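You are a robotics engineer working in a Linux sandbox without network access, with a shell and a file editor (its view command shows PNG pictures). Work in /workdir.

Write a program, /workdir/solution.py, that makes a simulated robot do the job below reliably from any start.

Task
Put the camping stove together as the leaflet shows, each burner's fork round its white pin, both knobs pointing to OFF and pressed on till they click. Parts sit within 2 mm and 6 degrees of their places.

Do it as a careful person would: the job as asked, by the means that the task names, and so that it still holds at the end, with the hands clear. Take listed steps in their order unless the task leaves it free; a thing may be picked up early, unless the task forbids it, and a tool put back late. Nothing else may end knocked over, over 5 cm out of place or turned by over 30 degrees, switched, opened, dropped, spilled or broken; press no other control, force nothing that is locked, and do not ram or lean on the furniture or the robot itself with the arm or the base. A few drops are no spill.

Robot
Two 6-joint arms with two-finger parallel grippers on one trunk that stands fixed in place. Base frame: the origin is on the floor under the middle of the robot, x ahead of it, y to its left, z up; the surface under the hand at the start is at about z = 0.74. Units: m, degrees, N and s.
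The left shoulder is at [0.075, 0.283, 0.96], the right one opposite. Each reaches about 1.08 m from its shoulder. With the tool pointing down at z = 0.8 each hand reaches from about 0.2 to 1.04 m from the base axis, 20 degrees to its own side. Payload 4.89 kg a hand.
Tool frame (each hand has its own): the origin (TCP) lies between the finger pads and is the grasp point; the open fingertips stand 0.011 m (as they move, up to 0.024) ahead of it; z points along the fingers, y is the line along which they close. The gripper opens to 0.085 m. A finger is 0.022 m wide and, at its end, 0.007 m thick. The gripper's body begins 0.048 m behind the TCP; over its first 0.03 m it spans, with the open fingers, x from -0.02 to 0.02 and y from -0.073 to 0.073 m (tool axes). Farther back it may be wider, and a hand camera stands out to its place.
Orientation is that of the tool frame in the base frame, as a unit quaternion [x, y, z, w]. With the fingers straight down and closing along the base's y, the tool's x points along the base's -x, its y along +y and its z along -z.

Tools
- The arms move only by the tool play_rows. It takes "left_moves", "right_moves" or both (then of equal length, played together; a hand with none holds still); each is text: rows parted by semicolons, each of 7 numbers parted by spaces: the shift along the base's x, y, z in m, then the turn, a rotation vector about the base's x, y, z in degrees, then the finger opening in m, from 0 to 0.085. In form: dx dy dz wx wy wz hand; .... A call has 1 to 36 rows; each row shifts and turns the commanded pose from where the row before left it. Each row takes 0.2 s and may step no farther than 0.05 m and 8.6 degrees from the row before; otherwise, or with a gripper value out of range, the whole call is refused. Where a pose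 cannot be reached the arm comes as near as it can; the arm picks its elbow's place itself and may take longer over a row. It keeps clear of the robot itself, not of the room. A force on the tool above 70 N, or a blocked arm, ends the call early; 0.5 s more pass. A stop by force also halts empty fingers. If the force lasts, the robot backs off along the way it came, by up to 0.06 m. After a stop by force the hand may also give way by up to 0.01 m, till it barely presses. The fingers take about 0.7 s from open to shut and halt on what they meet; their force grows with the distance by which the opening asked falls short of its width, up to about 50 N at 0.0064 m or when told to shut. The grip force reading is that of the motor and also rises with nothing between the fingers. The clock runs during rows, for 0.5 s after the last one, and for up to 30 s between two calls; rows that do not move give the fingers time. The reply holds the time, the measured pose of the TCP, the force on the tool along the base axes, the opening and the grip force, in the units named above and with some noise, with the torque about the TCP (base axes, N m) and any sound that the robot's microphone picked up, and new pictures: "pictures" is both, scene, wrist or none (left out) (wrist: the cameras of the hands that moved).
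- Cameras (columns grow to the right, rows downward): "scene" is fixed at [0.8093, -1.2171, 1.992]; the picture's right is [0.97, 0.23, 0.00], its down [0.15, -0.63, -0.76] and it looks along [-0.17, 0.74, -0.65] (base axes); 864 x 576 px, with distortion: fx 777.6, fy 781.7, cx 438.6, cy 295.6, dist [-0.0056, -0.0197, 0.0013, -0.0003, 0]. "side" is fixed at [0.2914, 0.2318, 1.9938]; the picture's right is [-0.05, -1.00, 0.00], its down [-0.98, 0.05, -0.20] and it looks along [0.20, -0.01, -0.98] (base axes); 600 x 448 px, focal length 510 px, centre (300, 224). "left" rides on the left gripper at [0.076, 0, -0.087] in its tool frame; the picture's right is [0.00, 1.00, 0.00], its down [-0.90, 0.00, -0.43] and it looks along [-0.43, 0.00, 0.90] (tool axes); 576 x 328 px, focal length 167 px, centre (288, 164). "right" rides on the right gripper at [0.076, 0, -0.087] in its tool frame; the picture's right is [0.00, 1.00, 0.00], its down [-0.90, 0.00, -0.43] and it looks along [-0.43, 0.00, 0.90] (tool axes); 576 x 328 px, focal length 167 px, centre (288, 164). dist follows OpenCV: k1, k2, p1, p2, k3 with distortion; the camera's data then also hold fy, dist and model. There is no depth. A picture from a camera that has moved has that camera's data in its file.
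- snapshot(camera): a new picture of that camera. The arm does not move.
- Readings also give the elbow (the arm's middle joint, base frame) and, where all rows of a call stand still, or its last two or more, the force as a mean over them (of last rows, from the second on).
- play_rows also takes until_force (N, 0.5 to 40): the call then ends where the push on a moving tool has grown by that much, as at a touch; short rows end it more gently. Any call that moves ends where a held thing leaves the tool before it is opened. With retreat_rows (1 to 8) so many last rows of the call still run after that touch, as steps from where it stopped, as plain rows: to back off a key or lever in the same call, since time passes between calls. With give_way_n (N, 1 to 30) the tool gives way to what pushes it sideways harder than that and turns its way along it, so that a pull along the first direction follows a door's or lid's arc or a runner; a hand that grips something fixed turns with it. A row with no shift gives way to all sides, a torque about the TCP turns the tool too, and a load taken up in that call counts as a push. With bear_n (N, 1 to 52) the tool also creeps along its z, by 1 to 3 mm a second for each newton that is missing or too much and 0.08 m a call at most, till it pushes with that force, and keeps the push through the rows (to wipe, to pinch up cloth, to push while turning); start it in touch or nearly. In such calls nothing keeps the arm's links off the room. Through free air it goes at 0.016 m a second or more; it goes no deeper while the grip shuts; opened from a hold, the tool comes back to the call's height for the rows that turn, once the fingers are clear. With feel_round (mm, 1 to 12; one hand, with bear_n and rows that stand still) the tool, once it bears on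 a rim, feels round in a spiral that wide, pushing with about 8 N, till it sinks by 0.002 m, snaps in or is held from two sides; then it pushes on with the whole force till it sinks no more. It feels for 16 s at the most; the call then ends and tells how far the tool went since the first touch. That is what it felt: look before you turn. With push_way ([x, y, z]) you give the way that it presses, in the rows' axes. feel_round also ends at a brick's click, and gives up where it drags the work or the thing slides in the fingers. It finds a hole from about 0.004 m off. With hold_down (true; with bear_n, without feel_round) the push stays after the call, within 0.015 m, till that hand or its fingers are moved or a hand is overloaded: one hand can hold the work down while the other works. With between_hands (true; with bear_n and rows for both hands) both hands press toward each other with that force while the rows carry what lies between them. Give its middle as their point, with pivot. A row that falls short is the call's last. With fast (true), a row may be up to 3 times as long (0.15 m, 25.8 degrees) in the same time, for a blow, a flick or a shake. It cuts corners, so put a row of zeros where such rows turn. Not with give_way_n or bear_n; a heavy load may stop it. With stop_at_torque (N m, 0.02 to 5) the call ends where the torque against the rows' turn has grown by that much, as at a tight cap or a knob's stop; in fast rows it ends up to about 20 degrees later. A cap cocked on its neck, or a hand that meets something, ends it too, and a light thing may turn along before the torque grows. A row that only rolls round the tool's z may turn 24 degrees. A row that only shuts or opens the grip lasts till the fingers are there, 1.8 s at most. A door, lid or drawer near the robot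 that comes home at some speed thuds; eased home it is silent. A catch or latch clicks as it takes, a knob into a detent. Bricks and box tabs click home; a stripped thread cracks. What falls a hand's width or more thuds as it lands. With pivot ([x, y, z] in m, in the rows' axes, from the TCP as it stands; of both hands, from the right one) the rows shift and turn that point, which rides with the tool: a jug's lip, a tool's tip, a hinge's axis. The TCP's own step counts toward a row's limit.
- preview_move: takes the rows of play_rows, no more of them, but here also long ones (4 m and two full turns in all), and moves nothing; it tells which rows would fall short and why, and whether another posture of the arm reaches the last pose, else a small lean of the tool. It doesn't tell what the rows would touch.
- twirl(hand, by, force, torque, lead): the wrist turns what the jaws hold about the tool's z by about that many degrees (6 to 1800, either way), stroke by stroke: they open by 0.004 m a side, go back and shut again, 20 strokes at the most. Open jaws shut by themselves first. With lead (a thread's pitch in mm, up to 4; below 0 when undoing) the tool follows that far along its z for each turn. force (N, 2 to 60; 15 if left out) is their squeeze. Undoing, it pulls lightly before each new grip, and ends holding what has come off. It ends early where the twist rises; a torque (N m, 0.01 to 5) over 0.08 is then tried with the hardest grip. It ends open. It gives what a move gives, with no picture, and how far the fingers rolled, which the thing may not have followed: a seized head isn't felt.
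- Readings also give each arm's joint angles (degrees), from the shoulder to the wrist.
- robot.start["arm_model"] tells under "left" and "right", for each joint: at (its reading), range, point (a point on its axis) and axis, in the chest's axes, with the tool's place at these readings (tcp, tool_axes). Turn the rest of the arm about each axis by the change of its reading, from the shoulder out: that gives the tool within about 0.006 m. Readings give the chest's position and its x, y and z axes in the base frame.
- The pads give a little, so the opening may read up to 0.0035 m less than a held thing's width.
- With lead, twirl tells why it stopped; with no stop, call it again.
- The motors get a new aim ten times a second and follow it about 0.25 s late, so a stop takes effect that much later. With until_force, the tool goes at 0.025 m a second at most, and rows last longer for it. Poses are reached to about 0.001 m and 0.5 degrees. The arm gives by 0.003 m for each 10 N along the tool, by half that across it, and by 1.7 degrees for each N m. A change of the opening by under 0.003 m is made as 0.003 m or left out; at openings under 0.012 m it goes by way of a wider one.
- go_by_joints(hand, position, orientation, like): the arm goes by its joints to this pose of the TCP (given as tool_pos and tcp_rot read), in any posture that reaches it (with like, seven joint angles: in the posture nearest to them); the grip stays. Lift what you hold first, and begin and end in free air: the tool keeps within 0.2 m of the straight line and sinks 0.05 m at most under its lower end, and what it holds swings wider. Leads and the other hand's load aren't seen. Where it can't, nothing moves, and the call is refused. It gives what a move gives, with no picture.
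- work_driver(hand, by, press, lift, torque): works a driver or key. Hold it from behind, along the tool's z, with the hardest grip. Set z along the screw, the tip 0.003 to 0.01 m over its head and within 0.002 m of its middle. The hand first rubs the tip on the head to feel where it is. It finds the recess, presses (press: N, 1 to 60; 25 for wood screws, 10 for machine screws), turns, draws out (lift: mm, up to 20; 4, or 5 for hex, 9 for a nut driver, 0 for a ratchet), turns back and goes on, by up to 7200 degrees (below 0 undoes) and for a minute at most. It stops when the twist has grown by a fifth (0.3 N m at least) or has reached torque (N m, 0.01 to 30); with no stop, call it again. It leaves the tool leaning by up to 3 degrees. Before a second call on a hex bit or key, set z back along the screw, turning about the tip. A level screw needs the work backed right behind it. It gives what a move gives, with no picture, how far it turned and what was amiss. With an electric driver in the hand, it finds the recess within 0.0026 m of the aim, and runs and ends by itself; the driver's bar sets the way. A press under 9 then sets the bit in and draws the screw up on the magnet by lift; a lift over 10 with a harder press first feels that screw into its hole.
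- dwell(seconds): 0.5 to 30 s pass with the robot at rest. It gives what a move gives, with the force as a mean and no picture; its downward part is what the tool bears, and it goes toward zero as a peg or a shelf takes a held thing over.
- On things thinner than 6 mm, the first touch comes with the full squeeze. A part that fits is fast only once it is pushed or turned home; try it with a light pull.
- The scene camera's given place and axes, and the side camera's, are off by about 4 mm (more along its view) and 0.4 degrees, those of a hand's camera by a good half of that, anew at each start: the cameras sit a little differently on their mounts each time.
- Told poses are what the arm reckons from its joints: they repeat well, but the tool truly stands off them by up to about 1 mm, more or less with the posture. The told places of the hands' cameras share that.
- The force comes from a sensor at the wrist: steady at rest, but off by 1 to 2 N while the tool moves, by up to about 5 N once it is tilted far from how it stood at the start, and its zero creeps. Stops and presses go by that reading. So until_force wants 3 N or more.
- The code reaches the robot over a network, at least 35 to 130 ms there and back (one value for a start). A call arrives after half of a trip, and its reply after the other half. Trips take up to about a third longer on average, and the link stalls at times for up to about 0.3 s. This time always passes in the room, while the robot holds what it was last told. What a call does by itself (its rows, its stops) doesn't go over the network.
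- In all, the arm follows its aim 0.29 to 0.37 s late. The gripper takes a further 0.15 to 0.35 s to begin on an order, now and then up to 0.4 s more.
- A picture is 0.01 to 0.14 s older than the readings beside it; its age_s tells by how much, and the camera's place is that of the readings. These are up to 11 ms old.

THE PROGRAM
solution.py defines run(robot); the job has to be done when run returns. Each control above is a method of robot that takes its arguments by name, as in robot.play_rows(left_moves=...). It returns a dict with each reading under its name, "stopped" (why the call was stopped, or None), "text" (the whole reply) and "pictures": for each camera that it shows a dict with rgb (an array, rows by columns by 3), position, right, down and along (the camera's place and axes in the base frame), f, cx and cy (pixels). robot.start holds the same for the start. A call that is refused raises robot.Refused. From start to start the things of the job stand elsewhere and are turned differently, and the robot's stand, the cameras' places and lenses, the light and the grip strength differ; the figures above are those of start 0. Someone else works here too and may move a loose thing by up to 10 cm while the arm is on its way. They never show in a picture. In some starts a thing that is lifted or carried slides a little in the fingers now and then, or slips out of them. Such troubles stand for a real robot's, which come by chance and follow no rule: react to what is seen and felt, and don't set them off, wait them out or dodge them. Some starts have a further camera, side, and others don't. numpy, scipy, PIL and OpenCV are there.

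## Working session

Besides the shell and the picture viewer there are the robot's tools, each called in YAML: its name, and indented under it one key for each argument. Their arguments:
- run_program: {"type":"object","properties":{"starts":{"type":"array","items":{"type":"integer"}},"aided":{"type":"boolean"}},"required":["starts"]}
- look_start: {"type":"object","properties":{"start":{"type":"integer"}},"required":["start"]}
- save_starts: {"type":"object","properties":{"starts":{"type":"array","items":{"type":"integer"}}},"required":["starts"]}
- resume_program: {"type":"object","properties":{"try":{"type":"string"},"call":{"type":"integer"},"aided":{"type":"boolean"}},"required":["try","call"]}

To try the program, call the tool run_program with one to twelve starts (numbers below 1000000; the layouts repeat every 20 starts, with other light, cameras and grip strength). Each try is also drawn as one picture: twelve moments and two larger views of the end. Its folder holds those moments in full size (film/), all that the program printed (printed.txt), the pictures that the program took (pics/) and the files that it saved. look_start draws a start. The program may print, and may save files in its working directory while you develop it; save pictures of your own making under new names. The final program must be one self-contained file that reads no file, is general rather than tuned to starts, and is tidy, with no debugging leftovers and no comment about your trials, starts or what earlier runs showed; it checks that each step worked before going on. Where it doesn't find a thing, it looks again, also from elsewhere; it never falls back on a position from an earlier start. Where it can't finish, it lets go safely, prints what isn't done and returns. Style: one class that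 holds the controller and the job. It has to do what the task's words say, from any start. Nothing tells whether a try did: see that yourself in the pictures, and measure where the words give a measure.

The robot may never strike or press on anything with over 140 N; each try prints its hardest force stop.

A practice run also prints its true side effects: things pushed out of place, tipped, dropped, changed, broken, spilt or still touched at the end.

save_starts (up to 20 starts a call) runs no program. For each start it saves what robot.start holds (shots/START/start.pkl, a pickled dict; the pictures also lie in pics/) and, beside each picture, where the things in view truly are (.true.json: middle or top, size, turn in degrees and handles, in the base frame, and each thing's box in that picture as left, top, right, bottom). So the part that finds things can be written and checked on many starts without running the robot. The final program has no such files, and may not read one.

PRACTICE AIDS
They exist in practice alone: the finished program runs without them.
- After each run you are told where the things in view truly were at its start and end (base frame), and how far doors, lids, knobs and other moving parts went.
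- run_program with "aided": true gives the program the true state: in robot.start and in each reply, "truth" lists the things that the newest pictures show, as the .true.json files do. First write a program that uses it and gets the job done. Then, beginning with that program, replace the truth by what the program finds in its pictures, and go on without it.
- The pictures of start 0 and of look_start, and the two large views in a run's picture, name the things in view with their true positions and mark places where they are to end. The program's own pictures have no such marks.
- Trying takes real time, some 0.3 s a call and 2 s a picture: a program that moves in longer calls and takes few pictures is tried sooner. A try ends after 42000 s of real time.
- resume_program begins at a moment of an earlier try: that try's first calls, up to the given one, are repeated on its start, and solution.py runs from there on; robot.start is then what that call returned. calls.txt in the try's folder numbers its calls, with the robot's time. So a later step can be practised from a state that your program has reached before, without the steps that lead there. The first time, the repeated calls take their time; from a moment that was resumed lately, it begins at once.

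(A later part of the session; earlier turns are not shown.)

View /workdir/m.png

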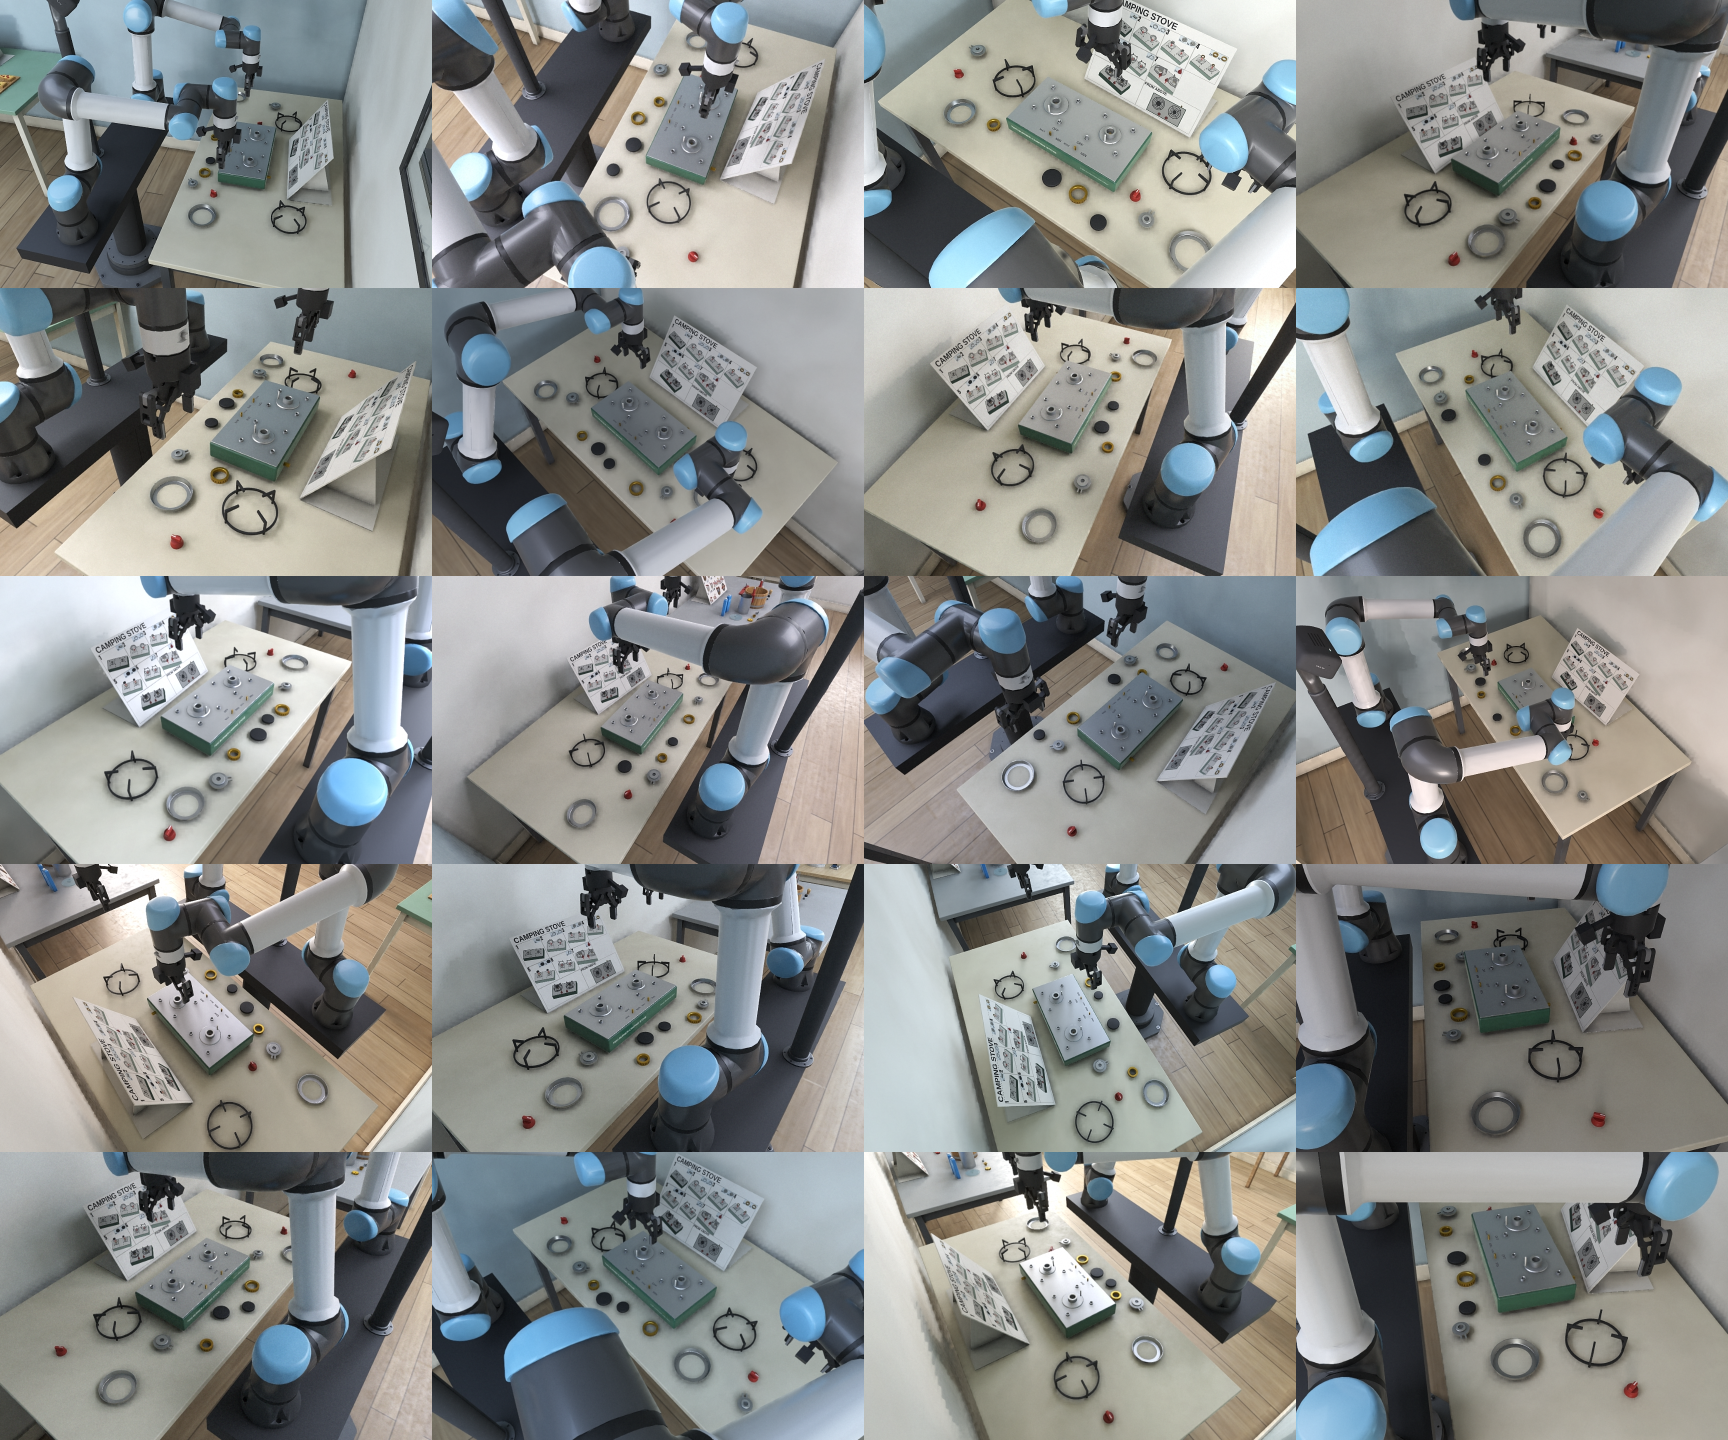

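```bash
cd /workdir; mkdir -p dev; cat > dev/base.py <<'EOF'
import numpy as np, cv2, pickle, json
from scipy.spatial.transform import Rotation as Rot
DOWN = Rot.from_quat([0,1,0,0])
def orient(yaw=0, pitch=0):
    return Rot.from_euler('z',yaw,degrees=True)*Rot.from_euler('y',-pitch,degrees=True)*DOWN
class Base:
    def __init__(s, robot):
        s.r=robot; s.last=robot.start
        s.pos={h:np.array(robot.start[h+'_tool_pos'],float) for h in('left','right')}
        s.rot={h:Rot.from_quat(robot.start[h+'_tcp_rot']) for h in('left','right')}
        s.op={h:min(0.085,robot.start[h+'_opening']) for h in('left','right')}
        s.log=[]
    def rows(s,h,p,R,op,step=0.045,n=None):
        d=np.array(p)-s.pos[h]; w=(R*s.rot[h].inv()).as_rotvec(degrees=True)
        n=n or max(1,int(np.ceil(max(np.linalg.norm(d)/step,np.linalg.norm(w)/8.4))))
        return [' '.join('%.6f'%v for v in [*(d/n),*(w/n),op])]*n
    def go(s,h,p,R=None,op=None,step=0.045,hold=0,**kw):
        R=s.rot[h] if R is None else R
        op=s.op[h] if op is None else op
        rows=s.rows(h,p,R,op,step)+['0 0 0 0 0 0 %.4f'%op]*hold
        for i in range(0,len(rows),36):
            s.last=s.r.play_rows(**{h+'_moves':';'.join(rows[i:i+36])},**kw)
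        s.pos[h]=np.array(p,float); s.rot[h]=R; s.op[h]=op
        if s.last['stopped']:
            print('stopped',s.last['stopped'])
            s.pos[h]=np.array(s.last[h+'_tool_pos'],float)
        return s.last
    def snap(s,cam,tag=''):
        r=s.r.snapshot(camera=cam)
        p=dict(r['pictures'][cam]); p['tag']=tag; p['cam']=cam; p['truth']=r.get('truth')
        for k in r:
            if k.startswith(cam+'_'): p[k[len(cam)+1:]]=r[k]
        for k in s.last:
            if k.startswith(cam+'_') and k[len(cam)+1:] not in p: p[k[len(cam)+1:]]=s.last[k]
        s.log.append(p)
        return p
    def save(s,name='log.pkl'):
        pickle.dump(s.log,open(name,'wb'))
    def camat(s,h,c,R,**kw):
        return s.go(h,np.array(c)-R.apply([0.076,0,-0.087]),R,**kw)
EOF
cat > dev/e1.py <<'EOF'
def run(robot):
    b=Base(robot)
    T={t['name']:t for t in robot.start['truth']} if isinstance(robot.start['truth'],list) else robot.start['truth']
    print(T)
    L=np.array([0.908,0.188,0.873]); n=np.array([-0.82,0,0.57]); up=np.array([0.57,0,0.82])
    R=orient(0,38)
    r=b.go('left',[0.62,0.3,1.05],R); print(r['text'])
    for dy,du in [(0.14,0.05),(0.05,0.05),(-0.05,0.05),(-0.14,0.05),(-0.14,-0.02),(-0.05,-0.02),(0.05,-0.02),(0.14,-0.02),(0.09,-0.06),(-0.09,-0.06)]:
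        c=L+n*0.15+up*(du+0.05)+np.array([0,dy,0])
        print(c,c-R.apply([0.076,0,-0.087]))
        b.camat('left',c,R,hold=1); b.snap('left','leaf')
    b.go('left',[0.62,0.2,1.0],orient(0,0))
    for y in (0.3,0.2,0.1):
        for x in (0.55,0.65):
            b.go('left',[x,y,0.87],orient(0,0),hold=1); b.snap('left','stove')
    r=robot.snapshot(camera='left'); print(r['text'], r.keys())
    b.save()
EOF
cat dev/base.py dev/e1.py > solution.py
```

```text
(no output)
```

run_program:
  starts: [0]
  aided: true

```text
start 0: the program ran to its end; ended at 33 s after 35 calls; force stops 0; side effects: none; picture: runs/002_start0/film.png
truly, at the start (base frame, m): large drip ring middle [0.494, -0.203, 0.747], turned 104.0 degrees; large burner base middle [0.687, 0.677, 0.751], turned -92.0 degrees; large flame ring middle [0.438, 0.05, 0.746], turned -90.0 degrees; large burner top middle [0.45, 0.473, 0.747], turned -117.0 degrees; pan support middle [0.781, 0.521, 0.766], turned -162.0 degrees; small drip ring middle [0.459, 0.724, 0.747], turned 121.0 degrees; small burner base middle [0.402, -0.033, 0.751], turned -137.0 degrees; small flame ring middle [0.42, 0.319, 0.746], turned -46.0 degrees; small burner top middle [0.443, 0.136, 0.747], turned -173.0 degrees; pan support middle [0.845, -0.143, 0.766], turned -97.0 degrees; gas knob middle [0.629, 0.479, 0.753], turned -55.0 degrees; gas knob middle [0.511, -0.071, 0.753], turned -109.0 degrees; camping stove middle [0.627, 0.2, 0.791], turned -90.0 degrees; leaflet middle [0.908, 0.188, 0.873], turned -86.0 degrees
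truly, at the end (base frame, m): large drip ring middle [0.494, -0.203, 0.747], turned 104.0 degrees; large burner base middle [0.687, 0.677, 0.751], turned -92.0 degrees; large flame ring middle [0.438, 0.05, 0.746], turned -90.0 degrees; large burner top middle [0.45, 0.473, 0.747], turned -117.0 degrees; pan support middle [0.781, 0.521, 0.766], turned -162.0 degrees; small drip ring middle [0.459, 0.724, 0.747], turned 121.0 degrees; small burner base middle [0.402, -0.033, 0.751], turned -137.0 degrees; small flame ring middle [0.42, 0.319, 0.746], turned -46.0 degrees; small burner top middle [0.443, 0.136, 0.747], turned -173.0 degrees; pan support middle [0.845, -0.143, 0.766], turned -97.0 degrees; gas knob middle [0.629, 0.479, 0.753], turned -55.0 degrees; gas knob middle [0.511, -0.071, 0.753], turned -109.0 degrees; camping stove middle [0.627, 0.2, 0.791], turned -90.0 degrees; leaflet middle [0.913, 0.19, 0.873], turned -87.0 degrees
rip ring', 'centre': [0.459, 0.724, 0.747], 'size': [0.104, 0.104, 0.015], 'yaw': 121.0, 'tilt': 0, 'foot_top_z': [0.74, 0.755]}, 'small burner base': {'name': 'small burner base', 'centre': [0.402, -0.033, 0.751], 'size': [0.044, 0.056, 0.023], 'yaw': -137.0, 'tilt': 0, 'foot_top_z': [0.74, 0.763]}, 'small flame ring': {'name': 'small flame ring', 'centre': [0.42, 0.319, 0.746], 'size': [0.042, 0.042, 0.013], 'yaw': -46.0, 'tilt': 0, 'foot_top_z': [0.74, 0.753]}, 'small burner top': {'name': 'small burner top', 'centre': [0.443, 0.136, 0.747], 'size': [0.046, 0.046, 0.014], 'yaw': -173.0, 'tilt': 0, 'foot_top_z': [0.74, 0.754]}, 'gas knob': {'name': 'gas knob', 'centre': [0.511, -0.071, 0.753], 'size': [0.03, 0.03, 0.027], 'yaw': -109.0, 'tilt': 0, 'foot_top_z': [0.74, 0.767]}, 'camping stove': {'name': 'camping stove', 'centre':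 [0.627, 0.2, 0.791], 'size': [0.4, 0.232, 0.103], 'yaw': -90.0, 'tilt': 0, 'foot_top_z': [0.74, 0.843]}, 'leaflet': {'name': 'leaflet', 'centre': [0.908, 0.188, 0.873], 'size': [0.42, 0.193, 0.265], 'yaw': -86.0, 'tilt': 0, 'foot_top_z': [0.74, 1.005]}}
time: 1.8
left_tool_pos: [0.6202, 0.2997, 1.05]
left_tcp_rot: [-0.001, 0.946, 0.0, 0.325]
left_contact_force: [1.1, 1.1, 0.4]
left_torque: [-0.19, 0.12, -0.1]
left_opening: 0.0853
left_grip_force: 0.1
left_joint angles: [-1.9, -0.8, 0.0, 122.3, 159.4, 88.9, -1.4]
left_elbow: [0.054, 0.413, 1.3849]
right_tool_pos: [0.5916, -0.2257, 1.1049]
right_tcp_rot: [-0.001, 1.0, 0.0, 0.0]
right_contact_force: [0.4, 0.2, -0.1]
right_torque: [-0.02, 0.06, 0.0]
right_opening: 0.0853
right_grip_force: 0.0
right_joint angles: [6.4, 8.0, 0.0, 86.9, 95.0, 90.0, 6.3]
right_elbow: [0.1178, -0.4059, 1.381]
left joints allow a turn about the tool's z of: [170.0, -170.0]
chest position: [0.0, -0.0, 0.9601]
chest axes: [[1.0, 0.0, 0.0], [0.0, 1.0, 0.0], [0.0, 0.0, 1.0]]
[0.842  0.328  1.0405] [0.95545137 0.328      1.01873334]
[0.842  0.238  1.0405] [0.95545137 0.238      1.01873334]
[0.842  0.138  1.0405] [0.95545137 0.138      1.01873334]
[0.842  0.048  1.0405] [0.95545137 0.048      1.01873334]
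[0.8021 0.048  0.9831] [0.91555137 0.048      0.96133334]
[0.8021 0.138  0.9831] [0.91555137 0.138      0.96133334]
[0.8021 0.238  0.9831] [0.91555137 0.238      0.96133334]
[0.8021 0.328  0.9831] [0.91555137 0.328      0.96133334]
[0.7793 0.278  0.9503] [0.89275137 0.278      0.92853334]
[0.7793 0.098  0.9503] [0.89275137 0.098      0.92853334]
taken dict_keys(['stopped', 'text', 'taken', 'truth', 'pictures'])
```

```bash
cd /workdir; ls runs/002_start0 runs/002_start0/pics | head -80; cat runs/002_start0/calls.txt | head -20; python3 -c "
import pickle,numpy as np,cv2
L=pickle.load(open('runs/002_start0/log.pkl','rb'))
ims=[p['rgb'][::-1,::-1] for p in L if p['tag']=='leaf']
cv2.imwrite('m.png',np.vstack([np.hstack(ims[i*2:i*2+2]) for i in range(5)])[:,:,::-1])
ims=[p['rgb'][::-1,::-1] for p in L if p['tag']=='stove']
cv2.imwrite('m2.png',cv2.resize(np.vstack([np.hstack(ims[i*2:i*2+2]) for i in range(3)])[:,:,::-1],None,fx=1.6,fy=1.6,interpolation=cv2.INTER_CUBIC))
"
```

```text
runs/002_start0:
calls.txt
film
film.png
log.pkl
pics
printed.txt
solution.py

runs/002_start0/pics:
000_left.json
000_left.png
000_right.json
000_right.png
000_scene.json
000_scene.png
000_side.json
000_side.png
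003_left.json
003_left.png
006_left.json
006_left.png
008_left.json
008_left.png
010_left.json
010_left.png
012_left.json
012_left.png
015_left.json
015_left.png
017_left.json
017_left.png
020_left.json
020_left.png
022_left.json
022_left.png
024_left.json
024_left.png
028_left.json
028_left.png
030_left.json
030_left.png
033_left.json
033_left.png
035_left.json
035_left.png
037_left.json
037_left.png
040_left.json
040_left.png
041_left.json
041_left.png
1 1.8 s play_rows
2 4.3 s play_rows
3 4.5 s snapshot
4 6.1 s play_rows
5 6.2 s snapshot
6 7.8 s play_rows
7 7.9 s snapshot
8 9.5 s play_rows
9 9.7 s snapshot
10 11.0 s play_rows
11 11.2 s snapshot
12 12.8 s play_rows
13 12.9 s snapshot
14 14.5 s play_rows
15 14.6 s snapshot
16 16.2 s play_rows
17 16.4 s snapshot
18 17.8 s play_rows
19 17.9 s snapshot
20 19.9 s play_rows
```

View /workdir/m.png

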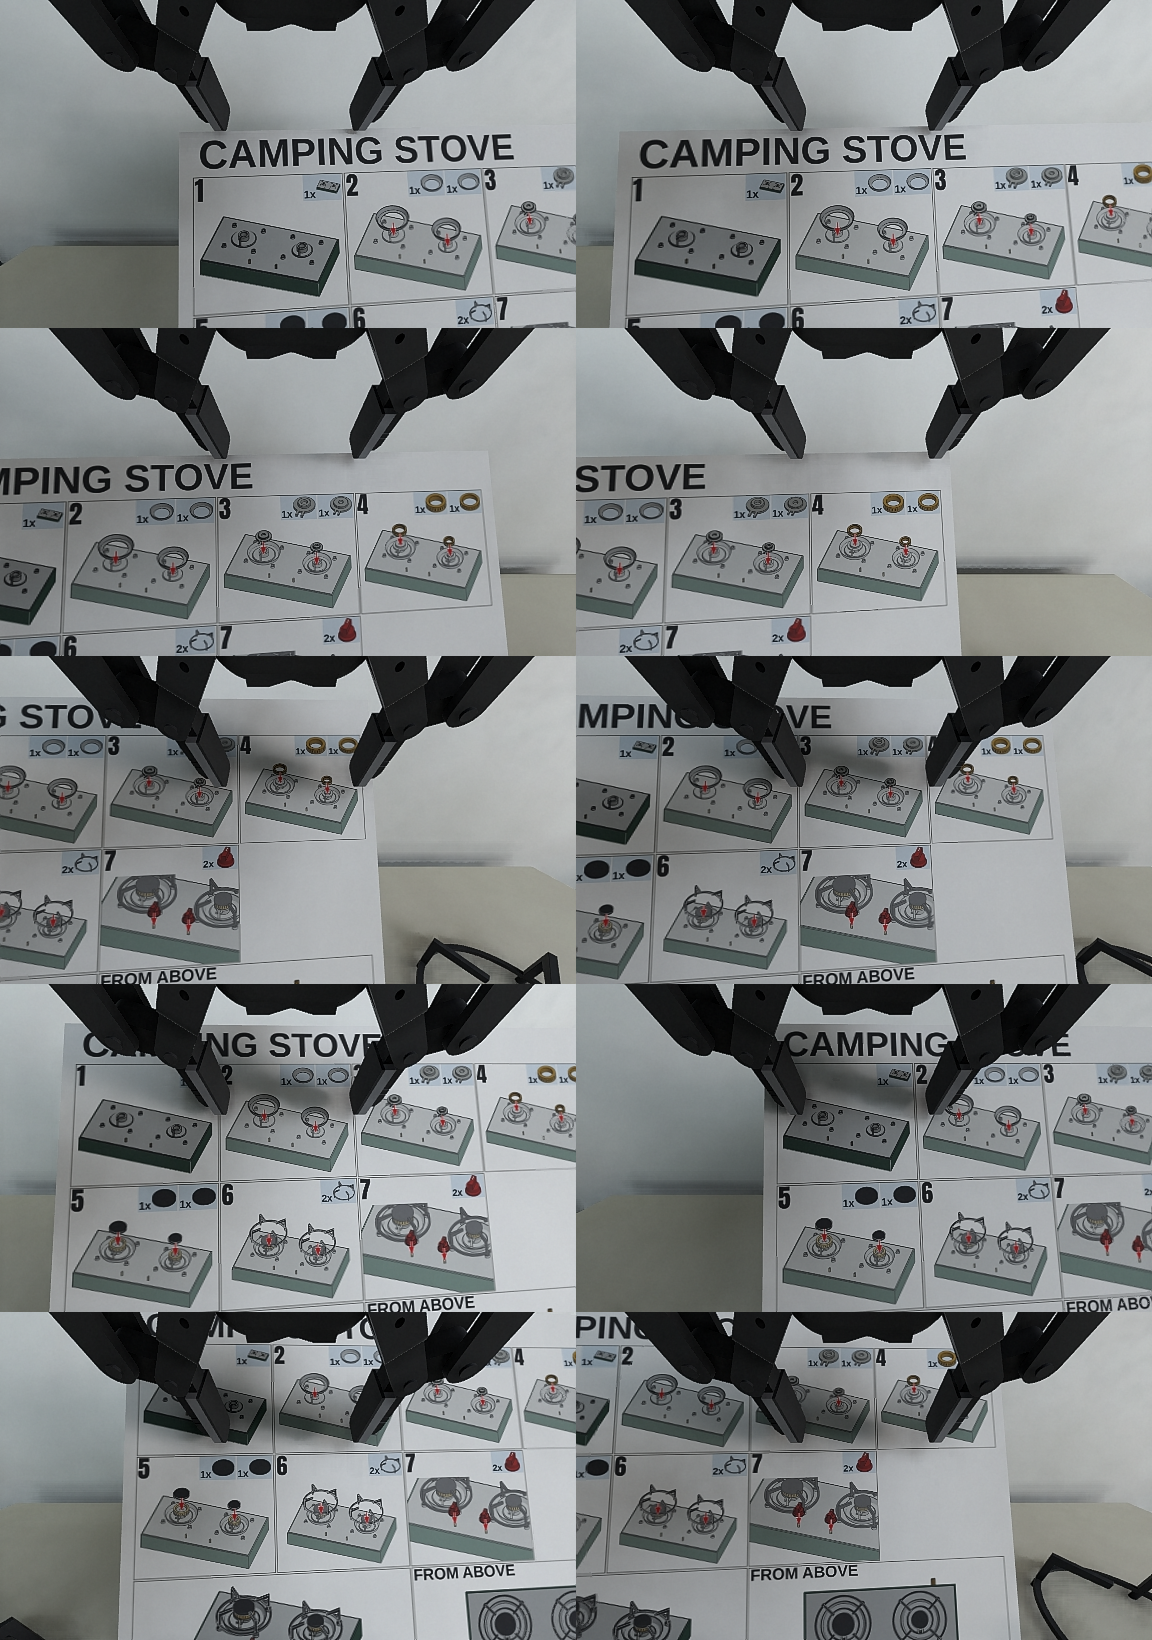

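View /workdir/m2.png

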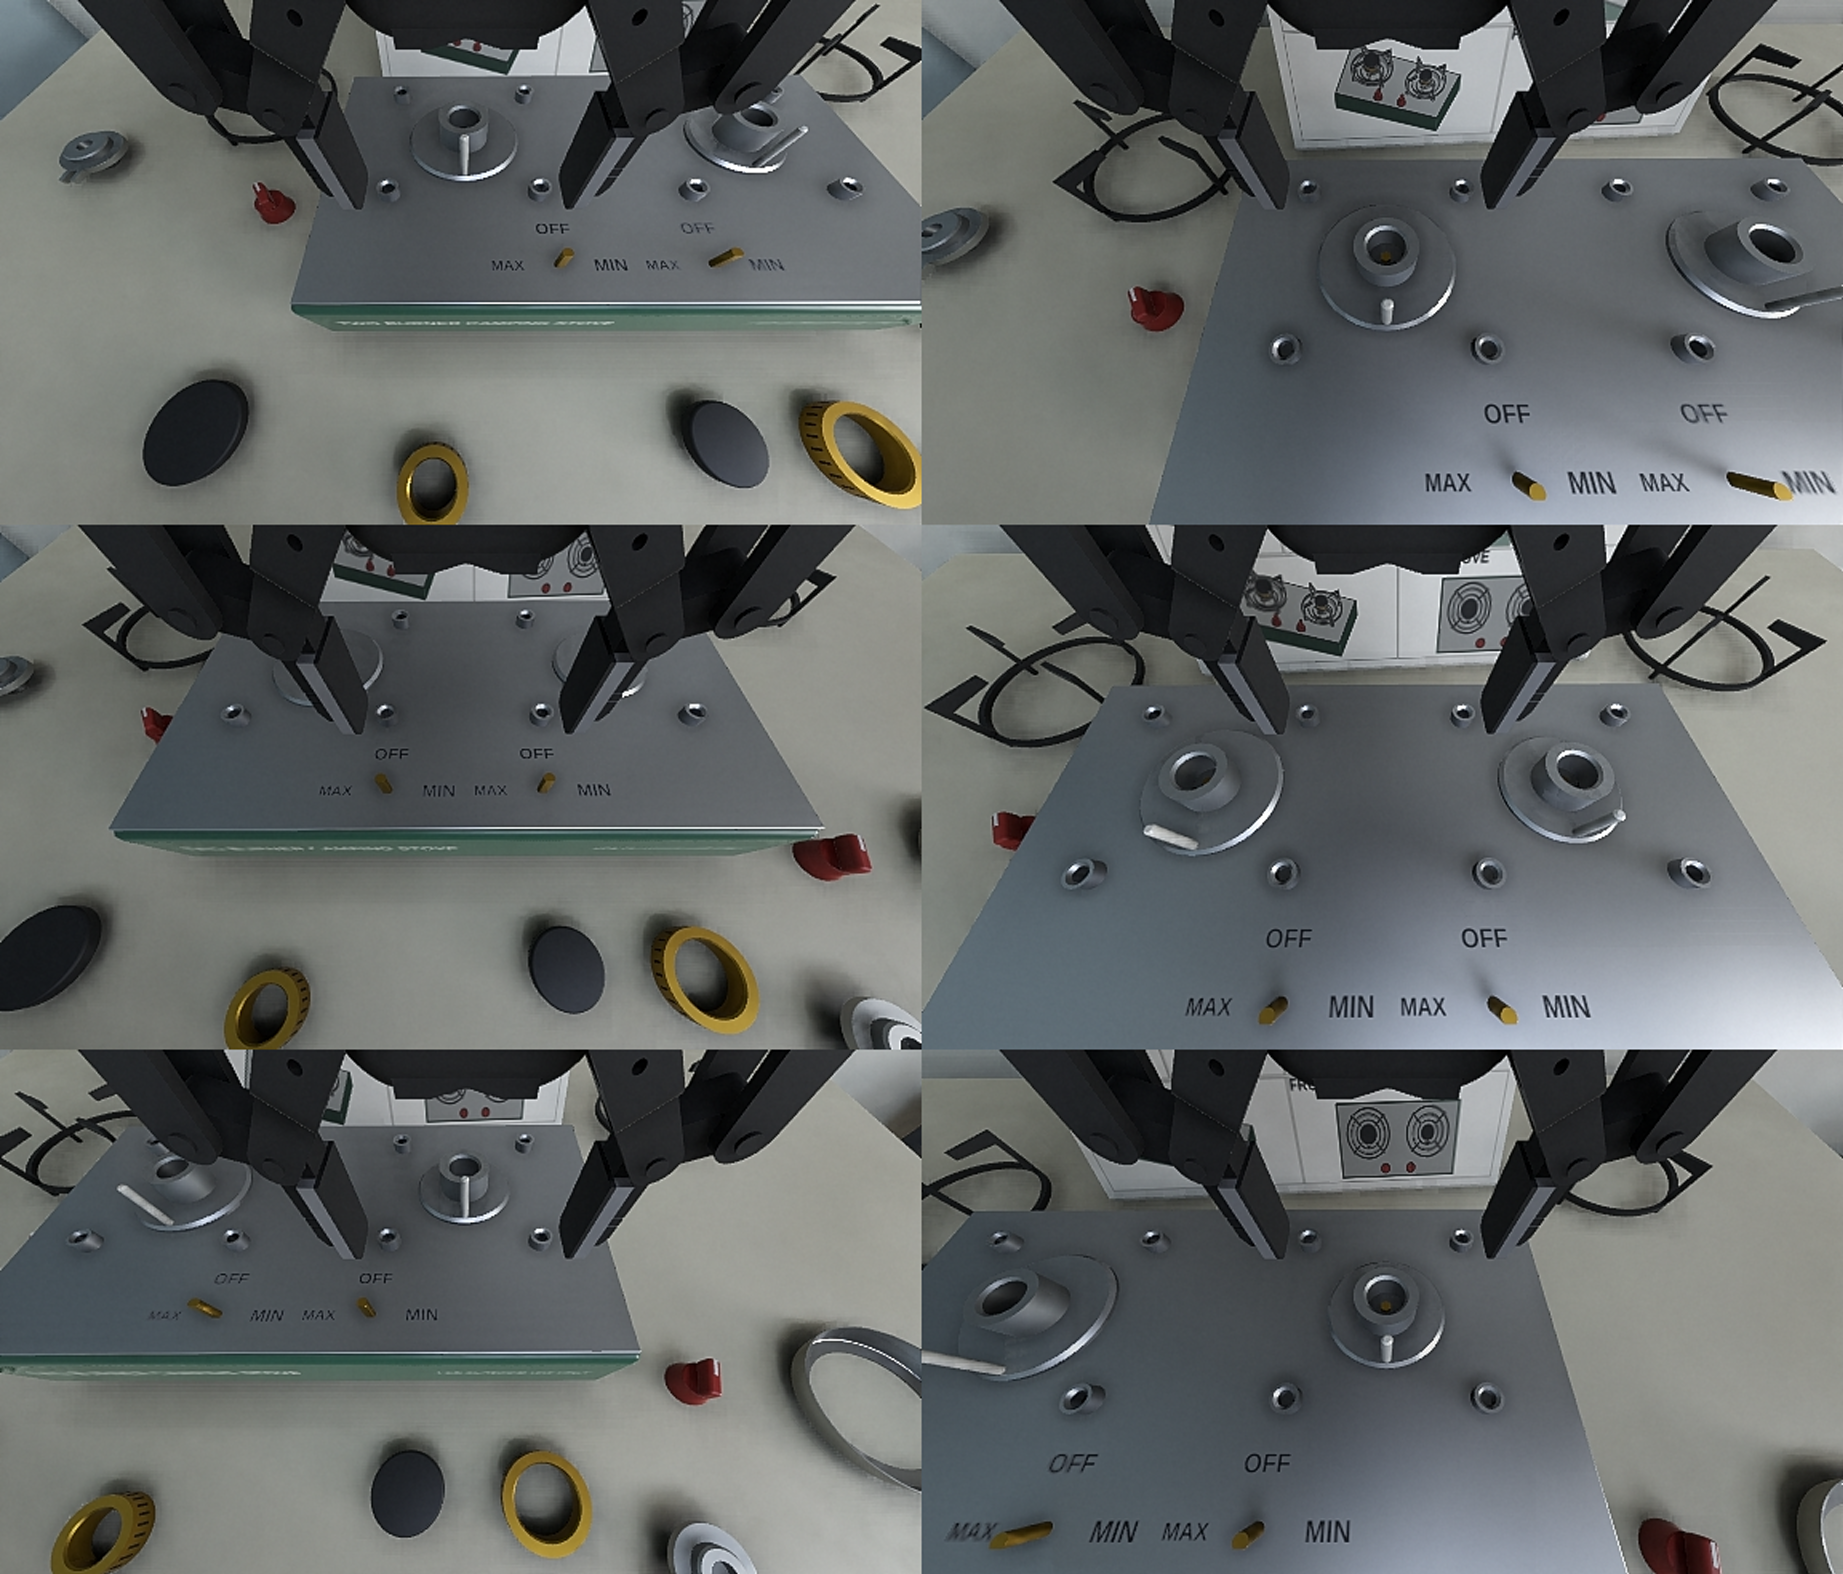

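View /workdir/runs/002_start0/film.png

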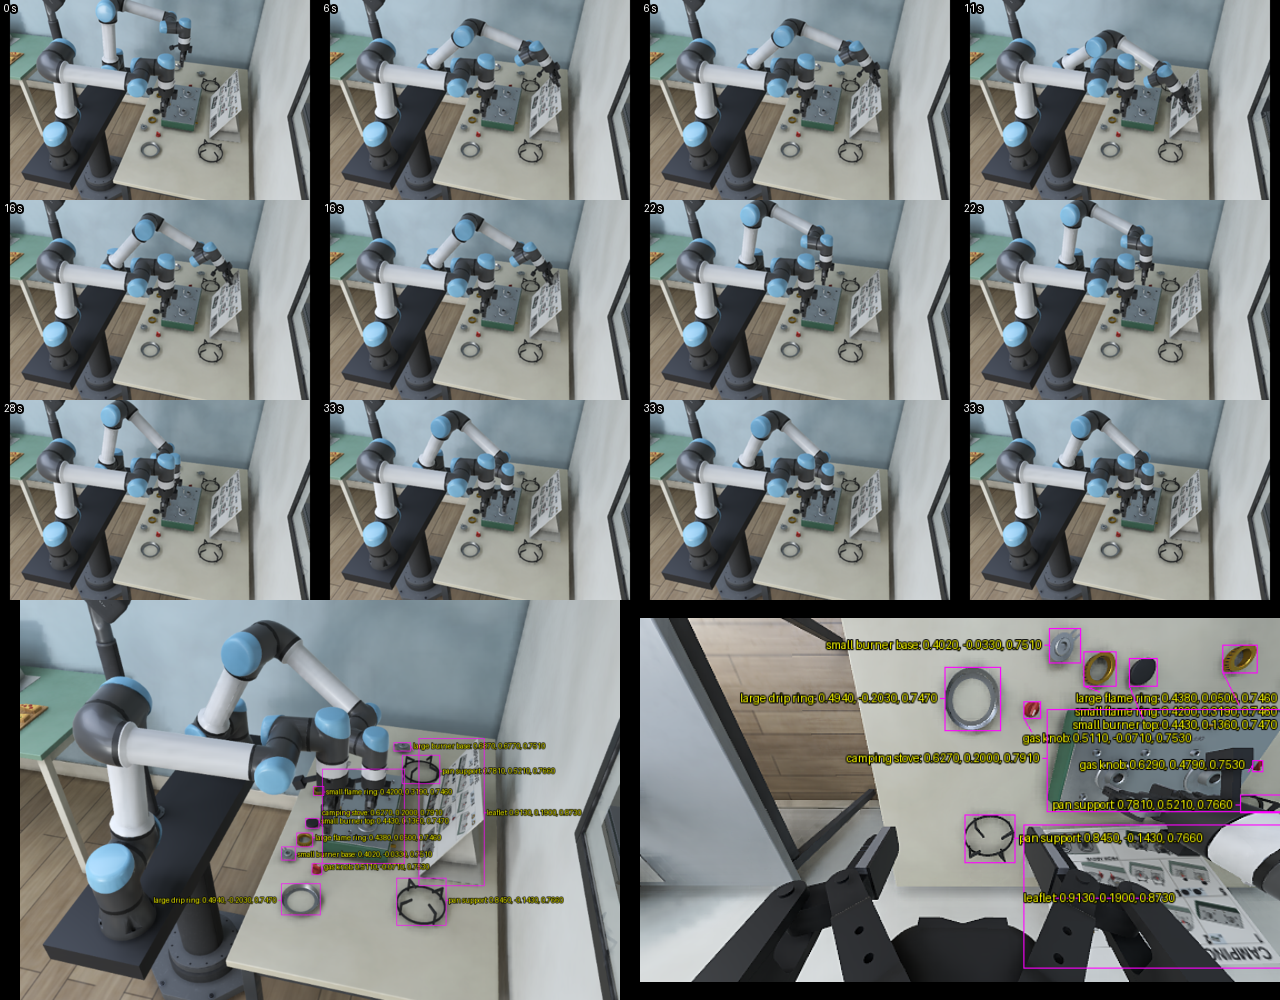

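```bash
cd /workdir; ls -la runs/002_start0/film; cat runs/002_start0/pics/041_left.json; python3 -c "
import pickle
L=pickle.load(open('runs/002_start0/log.pkl','rb'))
for p in L[-3:]:
    print({k:v for k,v in p.items() if k not in('rgb',)})
"
```

```text
total 3068
drwxr-xr-x 2 agent agent   4096 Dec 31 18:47 .
drwxr-xr-x 4 agent agent   4096 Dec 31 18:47 ..
-rw-r--r-- 1 agent agent 263411 Jan  1  1970 00_0s.png
-rw-r--r-- 1 agent agent 259747 Jan  1  1970 01_6s.png
-rw-r--r-- 1 agent agent 259747 Jan  1  1970 02_6s.png
-rw-r--r-- 1 agent agent 255209 Jan  1  1970 03_11s.png
-rw-r--r-- 1 agent agent 259776 Jan  1  1970 04_16s.png
-rw-r--r-- 1 agent agent 259776 Jan  1  1970 05_16s.png
-rw-r--r-- 1 agent agent 260289 Jan  1  1970 06_22s.png
-rw-r--r-- 1 agent agent 260289 Jan  1  1970 07_22s.png
-rw-r--r-- 1 agent agent 257331 Jan  1  1970 08_28s.png
-rw-r--r-- 1 agent agent 257490 Jan  1  1970 09_33s.png
-rw-r--r-- 1 agent agent 257490 Jan  1  1970 10_33s.png
-rw-r--r-- 1 agent agent 261175 Jan  1  1970 11_33s.png
{"position": [0.573, 0.1008, 0.9563], "right": [0.0003, 1.0, 0.0007], "down": [0.9022, -0.0007, 0.4311], "along": [0.4311, 0.0006, -0.9022], "f": 166.8, "cx": 288.0, "cy": 164.0, "age_s": 0.019}{'position': array([0.5732, 0.2007, 0.9561]), 'right': array([4.e-04, 1.e+00, 5.e-04]), 'down': array([ 9.022e-01, -5.000e-04,  4.311e-01]), 'along': array([ 4.311e-01,  3.000e-04, -9.022e-01]), 'f': 166.8, 'cx': 288.0, 'cy': 164.0, 'age_s': 0.045, 'tag': 'stove', 'cam': 'left', 'truth': [{'name': 'large drip ring', 'centre': [0.494, -0.203, 0.747], 'size': [0.116, 0.116, 0.015], 'yaw': 104.0, 'tilt': 0, 'foot_top_z': [0.74, 0.755]}, {'name': 'large burner base', 'centre': [0.687, 0.677, 0.751], 'size': [0.056, 0.068, 0.023], 'yaw': -92.0, 'tilt': 0, 'foot_top_z': [0.74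, 0.763]}, {'name': 'large flame ring', 'centre': [0.438, 0.05, 0.746], 'size': [0.054, 0.054, 0.013], 'yaw': -90.0, 'tilt': 0, 'foot_top_z': [0.74, 0.753]}, {'name': 'large burner top', 'centre': [0.45, 0.473, 0.747], 'size': [0.058, 0.058, 0.014], 'yaw': -117.0, 'tilt': 0, 'foot_top_z': [0.74, 0.754]}, {'name': 'pan support', 'centre': [0.781, 0.521, 0.766], 'size': [0.145, 0.145, 0.053], 'yaw': -162.0, 'tilt': 0, 'foot_top_z': [0.74, 0.793]}, {'name': 'small drip ring', 'centre': [0.459, 0.724, 0.747], 'size': [0.104, 0.104, 0.015], 'yaw': 121.0, 'tilt': 0, 'foot_top_z': [0.74, 0.755]}, {'name': 'small burner base', 'centre': [0.402, -0.033, 0.751], 'size': [0.044, 0.056, 0.023], 'yaw': -137.0, 'tilt': 0, 'foot_top_z': [0.74, 0.763]}, {'name': 'small flame ring', 'centre': [0.42, 0.319, 0.746], 'size': [0.042, 0.042, 0.013], 'yaw': -46.0, 'tilt': 0, 'foot_top_z': [0.74, 0.753]}, {'name': 'small burner top', 'centre': [0.443, 0.136, 0.747], 'size': [0.046, 0.046, 0.014], 'yaw': -173.0, 'tilt': 0, 'foot_top_z': [0.74, 0.754]}, {'name': 'pan support', 'centre': [0.845, -0.143, 0.766], 'size': [0.145, 0.145, 0.053], 'yaw': -97.0, 'tilt': 0, 'foot_top_z': [0.74, 0.793]}, {'name': 'gas knob', 'centre': [0.629, 0.479, 0.753], 'size': [0.03, 0.03, 0.027], 'yaw': -55.0, 'tilt': 0, 'foot_top_z': [0.74, 0.767]}, {'name': 'gas knob', 'centre': [0.511, -0.071, 0.753], 'size': [0.03, 0.03, 0.027], 'yaw': -109.0, 'tilt': 0, 'foot_top_z': [0.74, 0.767]}, {'name': 'camping stove', 'centre': [0.627, 0.2, 0.791], 'size': [0.4, 0.232, 0.103], 'yaw': -90.0, 'tilt': 0, 'foot_top_z': [0.74, 0.843]}, {'name': 'leaflet', 'centre': [0.913, 0.19, 0.873], 'size': [0.42, 0.193, 0.265], 'yaw': -87.0, 'tilt': 0, 'foot_top_z': [0.74, 1.005]}], 'tool_pos': [0.6493, 0.1999, 0.8699], 'tcp_rot': [0.0, 1.0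, 0.0, 0.0], 'contact_force': [0.0, 0.3, 0.9], 'torque': [-0.05, 0.01, 0.0], 'opening': 0.0853, 'grip_force': 0.0, 'joint angles': [8.2, 27.2, 0.0, 98.0, 125.2, 90.0, 8.2], 'elbow': [0.2512, 0.3849, 1.338]}
{'position': array([0.4729, 0.1011, 0.9558]), 'right': array([4.e-04, 1.e+00, 8.e-04]), 'down': array([ 9.020e-01, -6.000e-04,  4.317e-01]), 'along': array([ 4.317e-01,  5.000e-04, -9.020e-01]), 'f': 166.8, 'cx': 288.0, 'cy': 164.0, 'age_s': 0.034, 'tag': 'stove', 'cam': 'left', 'truth': [{'name': 'large drip ring', 'centre': [0.494, -0.203, 0.747], 'size': [0.116, 0.116, 0.015], 'yaw': 104.0, 'tilt': 0, 'foot_top_z': [0.74, 0.755]}, {'name': 'large burner base', 'centre': [0.687, 0.677, 0.751], 'size': [0.056, 0.068, 0.023], 'yaw': -92.0, 'tilt': 0, 'foot_top_z': [0.74, 0.763]}, {'name': 'large flame ring', 'centre': [0.438, 0.05, 0.746], 'size': [0.054, 0.054, 0.013], 'yaw': -90.0, 'tilt': 0, 'foot_top_z': [0.74, 0.753]}, {'name': 'large burner top', 'centre': [0.45, 0.473, 0.747], 'size': [0.058, 0.058, 0.014], 'yaw': -117.0, 'tilt': 0, 'foot_top_z': [0.74, 0.754]}, {'name': 'pan support', 'centre': [0.781, 0.521, 0.766], 'size': [0.145, 0.145, 0.053], 'yaw': -162.0, 'tilt': 0, 'foot_top_z': [0.74, 0.793]}, {'name': 'small drip ring', 'centre': [0.459, 0.724, 0.747], 'size': [0.104, 0.104, 0.015], 'yaw': 121.0, 'tilt': 0, 'foot_top_z': [0.74, 0.755]}, {'name': 'small burner base', 'centre': [0.402, -0.033, 0.751], 'size': [0.044, 0.056, 0.023], 'yaw': -137.0, 'tilt': 0, 'foot_top_z': [0.74, 0.763]}, {'name': 'small flame ring', 'centre': [0.42, 0.319, 0.746], 'size': [0.042, 0.042, 0.013], 'yaw': -46.0, 'tilt': 0, 'foot_top_z': [0.74, 0.753]}, {'name': 'small burner top', 'centre': [0.443, 0.136, 0.747], 'size': [0.046, 0.046, 0.014], 'yaw': -173.0, 'tilt': 0, 'foot_top_z':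 [0.74, 0.754]}, {'name': 'pan support', 'centre': [0.845, -0.143, 0.766], 'size': [0.145, 0.145, 0.053], 'yaw': -97.0, 'tilt': 0, 'foot_top_z': [0.74, 0.793]}, {'name': 'gas knob', 'centre': [0.629, 0.479, 0.753], 'size': [0.03, 0.03, 0.027], 'yaw': -55.0, 'tilt': 0, 'foot_top_z': [0.74, 0.767]}, {'name': 'gas knob', 'centre': [0.511, -0.071, 0.753], 'size': [0.03, 0.03, 0.027], 'yaw': -109.0, 'tilt': 0, 'foot_top_z': [0.74, 0.767]}, {'name': 'camping stove', 'centre': [0.627, 0.2, 0.791], 'size': [0.4, 0.232, 0.103], 'yaw': -90.0, 'tilt': 0, 'foot_top_z': [0.74, 0.843]}, {'name': 'leaflet', 'centre': [0.913, 0.19, 0.873], 'size': [0.42, 0.193, 0.265], 'yaw': -87.0, 'tilt': 0, 'foot_top_z': [0.74, 1.005]}], 'tool_pos': [0.5489, 0.1009, 0.8696], 'tcp_rot': [0.0, 1.0, 0.001, 0.001], 'contact_force': [0.0, 0.1, 0.5], 'torque': [-0.02, 0.01, -0.02], 'opening': 0.0853, 'grip_force': 0.1, 'joint angles': [19.9, 22.1, 0.0, 106.0, 128.2, 90.1, 19.9], 'elbow': [0.2079, 0.3588, 1.3539]}
{'position': array([0.5731, 0.1008, 0.9563]), 'right': array([3.e-04, 1.e+00, 7.e-04]), 'down': array([ 9.024e-01, -7.000e-04,  4.308e-01]), 'along': array([ 4.308e-01,  6.000e-04, -9.024e-01]), 'f': 166.8, 'cx': 288.0, 'cy': 164.0, 'age_s': 0.023, 'tag': 'stove', 'cam': 'left', 'truth': [{'name': 'large drip ring', 'centre': [0.494, -0.203, 0.747], 'size': [0.116, 0.116, 0.015], 'yaw': 104.0, 'tilt': 0, 'foot_top_z': [0.74, 0.755]}, {'name': 'large burner base', 'centre': [0.687, 0.677, 0.751], 'size': [0.056, 0.068, 0.023], 'yaw': -92.0, 'tilt': 0, 'foot_top_z': [0.74, 0.763]}, {'name': 'large flame ring', 'centre': [0.438, 0.05, 0.746], 'size': [0.054, 0.054, 0.013], 'yaw': -90.0, 'tilt': 0, 'foot_top_z': [0.74, 0.753]}, {'name': 'large burner top', 'centre': [0.45, 0.473, 0.747], 'size': [0.058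, 0.058, 0.014], 'yaw': -117.0, 'tilt': 0, 'foot_top_z': [0.74, 0.754]}, {'name': 'pan support', 'centre': [0.781, 0.521, 0.766], 'size': [0.145, 0.145, 0.053], 'yaw': -162.0, 'tilt': 0, 'foot_top_z': [0.74, 0.793]}, {'name': 'small drip ring', 'centre': [0.459, 0.724, 0.747], 'size': [0.104, 0.104, 0.015], 'yaw': 121.0, 'tilt': 0, 'foot_top_z': [0.74, 0.755]}, {'name': 'small burner base', 'centre': [0.402, -0.033, 0.751], 'size': [0.044, 0.056, 0.023], 'yaw': -137.0, 'tilt': 0, 'foot_top_z': [0.74, 0.763]}, {'name': 'small flame ring', 'centre': [0.42, 0.319, 0.746], 'size': [0.042, 0.042, 0.013], 'yaw': -46.0, 'tilt': 0, 'foot_top_z': [0.74, 0.753]}, {'name': 'small burner top', 'centre': [0.443, 0.136, 0.747], 'size': [0.046, 0.046, 0.014], 'yaw': -173.0, 'tilt': 0, 'foot_top_z': [0.74, 0.754]}, {'name': 'pan support', 'centre': [0.845, -0.143, 0.766], 'size': [0.145, 0.145, 0.053], 'yaw': -97.0, 'tilt': 0, 'foot_top_z': [0.74, 0.793]}, {'name': 'gas knob', 'centre': [0.629, 0.479, 0.753], 'size': [0.03, 0.03, 0.027], 'yaw': -55.0, 'tilt': 0, 'foot_top_z': [0.74, 0.767]}, {'name': 'gas knob', 'centre': [0.511, -0.071, 0.753], 'size': [0.03, 0.03, 0.027], 'yaw': -109.0, 'tilt': 0, 'foot_top_z': [0.74, 0.767]}, {'name': 'camping stove', 'centre': [0.627, 0.2, 0.791], 'size': [0.4, 0.232, 0.103], 'yaw': -90.0, 'tilt': 0, 'foot_top_z': [0.74, 0.843]}, {'name': 'leaflet', 'centre': [0.913, 0.19, 0.873], 'size': [0.42, 0.193, 0.265], 'yaw': -87.0, 'tilt': 0, 'foot_top_z': [0.74, 1.005]}], 'tool_pos': [0.6491, 0.1002, 0.8698], 'tcp_rot': [0.0, 1.0, 0.0, 0.0], 'contact_force': [-0.4, 0.0, 1.0], 'torque': [-0.02, -0.05, -0.01], 'opening': 0.0853, 'grip_force': 0.0, 'joint angles': [17.0, 32.0, 0.0, 90.2, 122.1, 90.0, 16.9], 'elbow': [0.2732, 0.3479, 1.32]}
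```

```bash
cd /workdir; cat > dev/e2.py <<'EOF'
def run(robot):
    b=Base(robot)
    b.go('right',[0.45,-0.55,1.05],orient(0,0))
    # leaflet bottom
    for y in (0.28,0.1):
        b.go('left',[0.78,y,0.93],orient(0,15)); 
        b.go('left',[0.83,y,0.875],orient(0,25),hold=1); b.snap('left','leaf')
        b.go('left',[0.78,y,0.93],orient(0,15)); 
    # stove views
    for by in (0.3,0.1):
        C=np.array([0.655,by,0.81])
        for yaw,pitch,d,z in [(0,0,0.04,0.865),(60,0,0.04,0.865),(120,0,0.04,0.865),(-60,0,0.04,0.865),(-120,0,0.04,0.865),(0,0,-0.03,0.865),(0,30,0.02,0.865),(90,30,0.02,0.865),(-90,30,0.02,0.865),(0,-25,0.0,0.89)]:
            u=np.array([np.cos(np.radians(yaw)),np.sin(np.radians(yaw)),0])
            p=C+u*d; p[2]=z
            b.go('left',p,orient(yaw,pitch),hold=1); b.snap('left','stove')
    for yaw,pitch,p in [(0,0,[0.62,0.2,0.85]),(0,30,[0.61,0.2,0.85]),(90,0,[0.56,0.3,0.85]),(90,0,[0.56,0.24,0.85]),(-90,0,[0.56,0.1,0.85]),(-90,0,[0.56,0.16,0.85])]:
        b.go('left',p,orient(yaw,pitch),hold=1); b.snap('left','spindle')
    b.go('left',[0.6,0.3,0.9],orient(0,0))
    for name,c,h in [('small drip ring',[0.459,0.724],0.015),('large burner base',[0.687,0.677],0.023),('pan',[0.781,0.521],0.053),('knob',[0.629,0.479],0.027),('large top',[0.45,0.473],0.014),('small flame',[0.42,0.319],0.013)]:
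        for yaw,pitch,d in [(0,0,0.06),(90,0,0.06),(45,0,0.0),(60,35,0.0),(150,35,0.0)] if name!='small flame' else [(90,0,0.06),(90,0,0.0),(90,30,0)]:
            u=np.array([np.cos(np.radians(yaw)),np.sin(np.radians(yaw)),0])
            p=np.array([*c,0.74+max(h,0.03)+0.03])+u*d
            if name=='pan' and pitch: p[2]+=0.02
            b.go('left',[p[0],p[1],0.89],orient(yaw,pitch))
            b.go('left',p,hold=1); b.snap('left',name)
            b.go('left',[p[0],p[1],0.89])
    b.save()
EOF
cat dev/base.py dev/e2.py > solution.py
```

```text
(no output)
```

run_program:
  starts: [0]
  aided: true

```text
start 0: the program ran to its end; ended at 253 s after 174 calls; force stops 0; side effects: none; picture: runs/003_start0/film.png
truly, at the start (base frame, m): large drip ring middle [0.494, -0.203, 0.747], turned 104.0 degrees; large burner base middle [0.687, 0.677, 0.751], turned -92.0 degrees; large flame ring middle [0.438, 0.05, 0.746], turned -90.0 degrees; large burner top middle [0.45, 0.473, 0.747], turned -117.0 degrees; pan support middle [0.781, 0.521, 0.766], turned -162.0 degrees; small drip ring middle [0.459, 0.724, 0.747], turned 121.0 degrees; small burner base middle [0.402, -0.033, 0.751], turned -137.0 degrees; small flame ring middle [0.42, 0.319, 0.746], turned -46.0 degrees; small burner top middle [0.443, 0.136, 0.747], turned -173.0 degrees; pan support middle [0.845, -0.143, 0.766], turned -97.0 degrees; gas knob middle [0.629, 0.479, 0.753], turned -55.0 degrees; gas knob middle [0.511, -0.071, 0.753], turned -109.0 degrees; camping stove middle [0.627, 0.2, 0.791], turned -90.0 degrees; leaflet middle [0.908, 0.188, 0.873], turned -86.0 degrees
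truly, at the end (base frame, m): large drip ring middle [0.494, -0.203, 0.747], turned 104.0 degrees; large burner base middle [0.687, 0.677, 0.751], turned -92.0 degrees; large flame ring middle [0.438, 0.05, 0.746], turned -90.0 degrees; large burner top middle [0.45, 0.473, 0.747], turned -117.0 degrees; pan support middle [0.781, 0.521, 0.766], turned -162.0 degrees; small drip ring middle [0.459, 0.724, 0.747], turned 121.0 degrees; small burner base middle [0.402, -0.033, 0.751], turned -137.0 degrees; small flame ring middle [0.416, 0.224, 0.746], turned -45.0 degrees; small burner top middle [0.443, 0.136, 0.747], turned -173.0 degrees; pan support middle [0.845, -0.143, 0.766], turned -97.0 degrees; gas knob middle [0.629, 0.479, 0.753], turned -55.0 degrees; gas knob middle [0.511, -0.071, 0.753], turned -109.0 degrees; camping stove middle [0.627, 0.2, 0.791], turned -90.0 degrees
```

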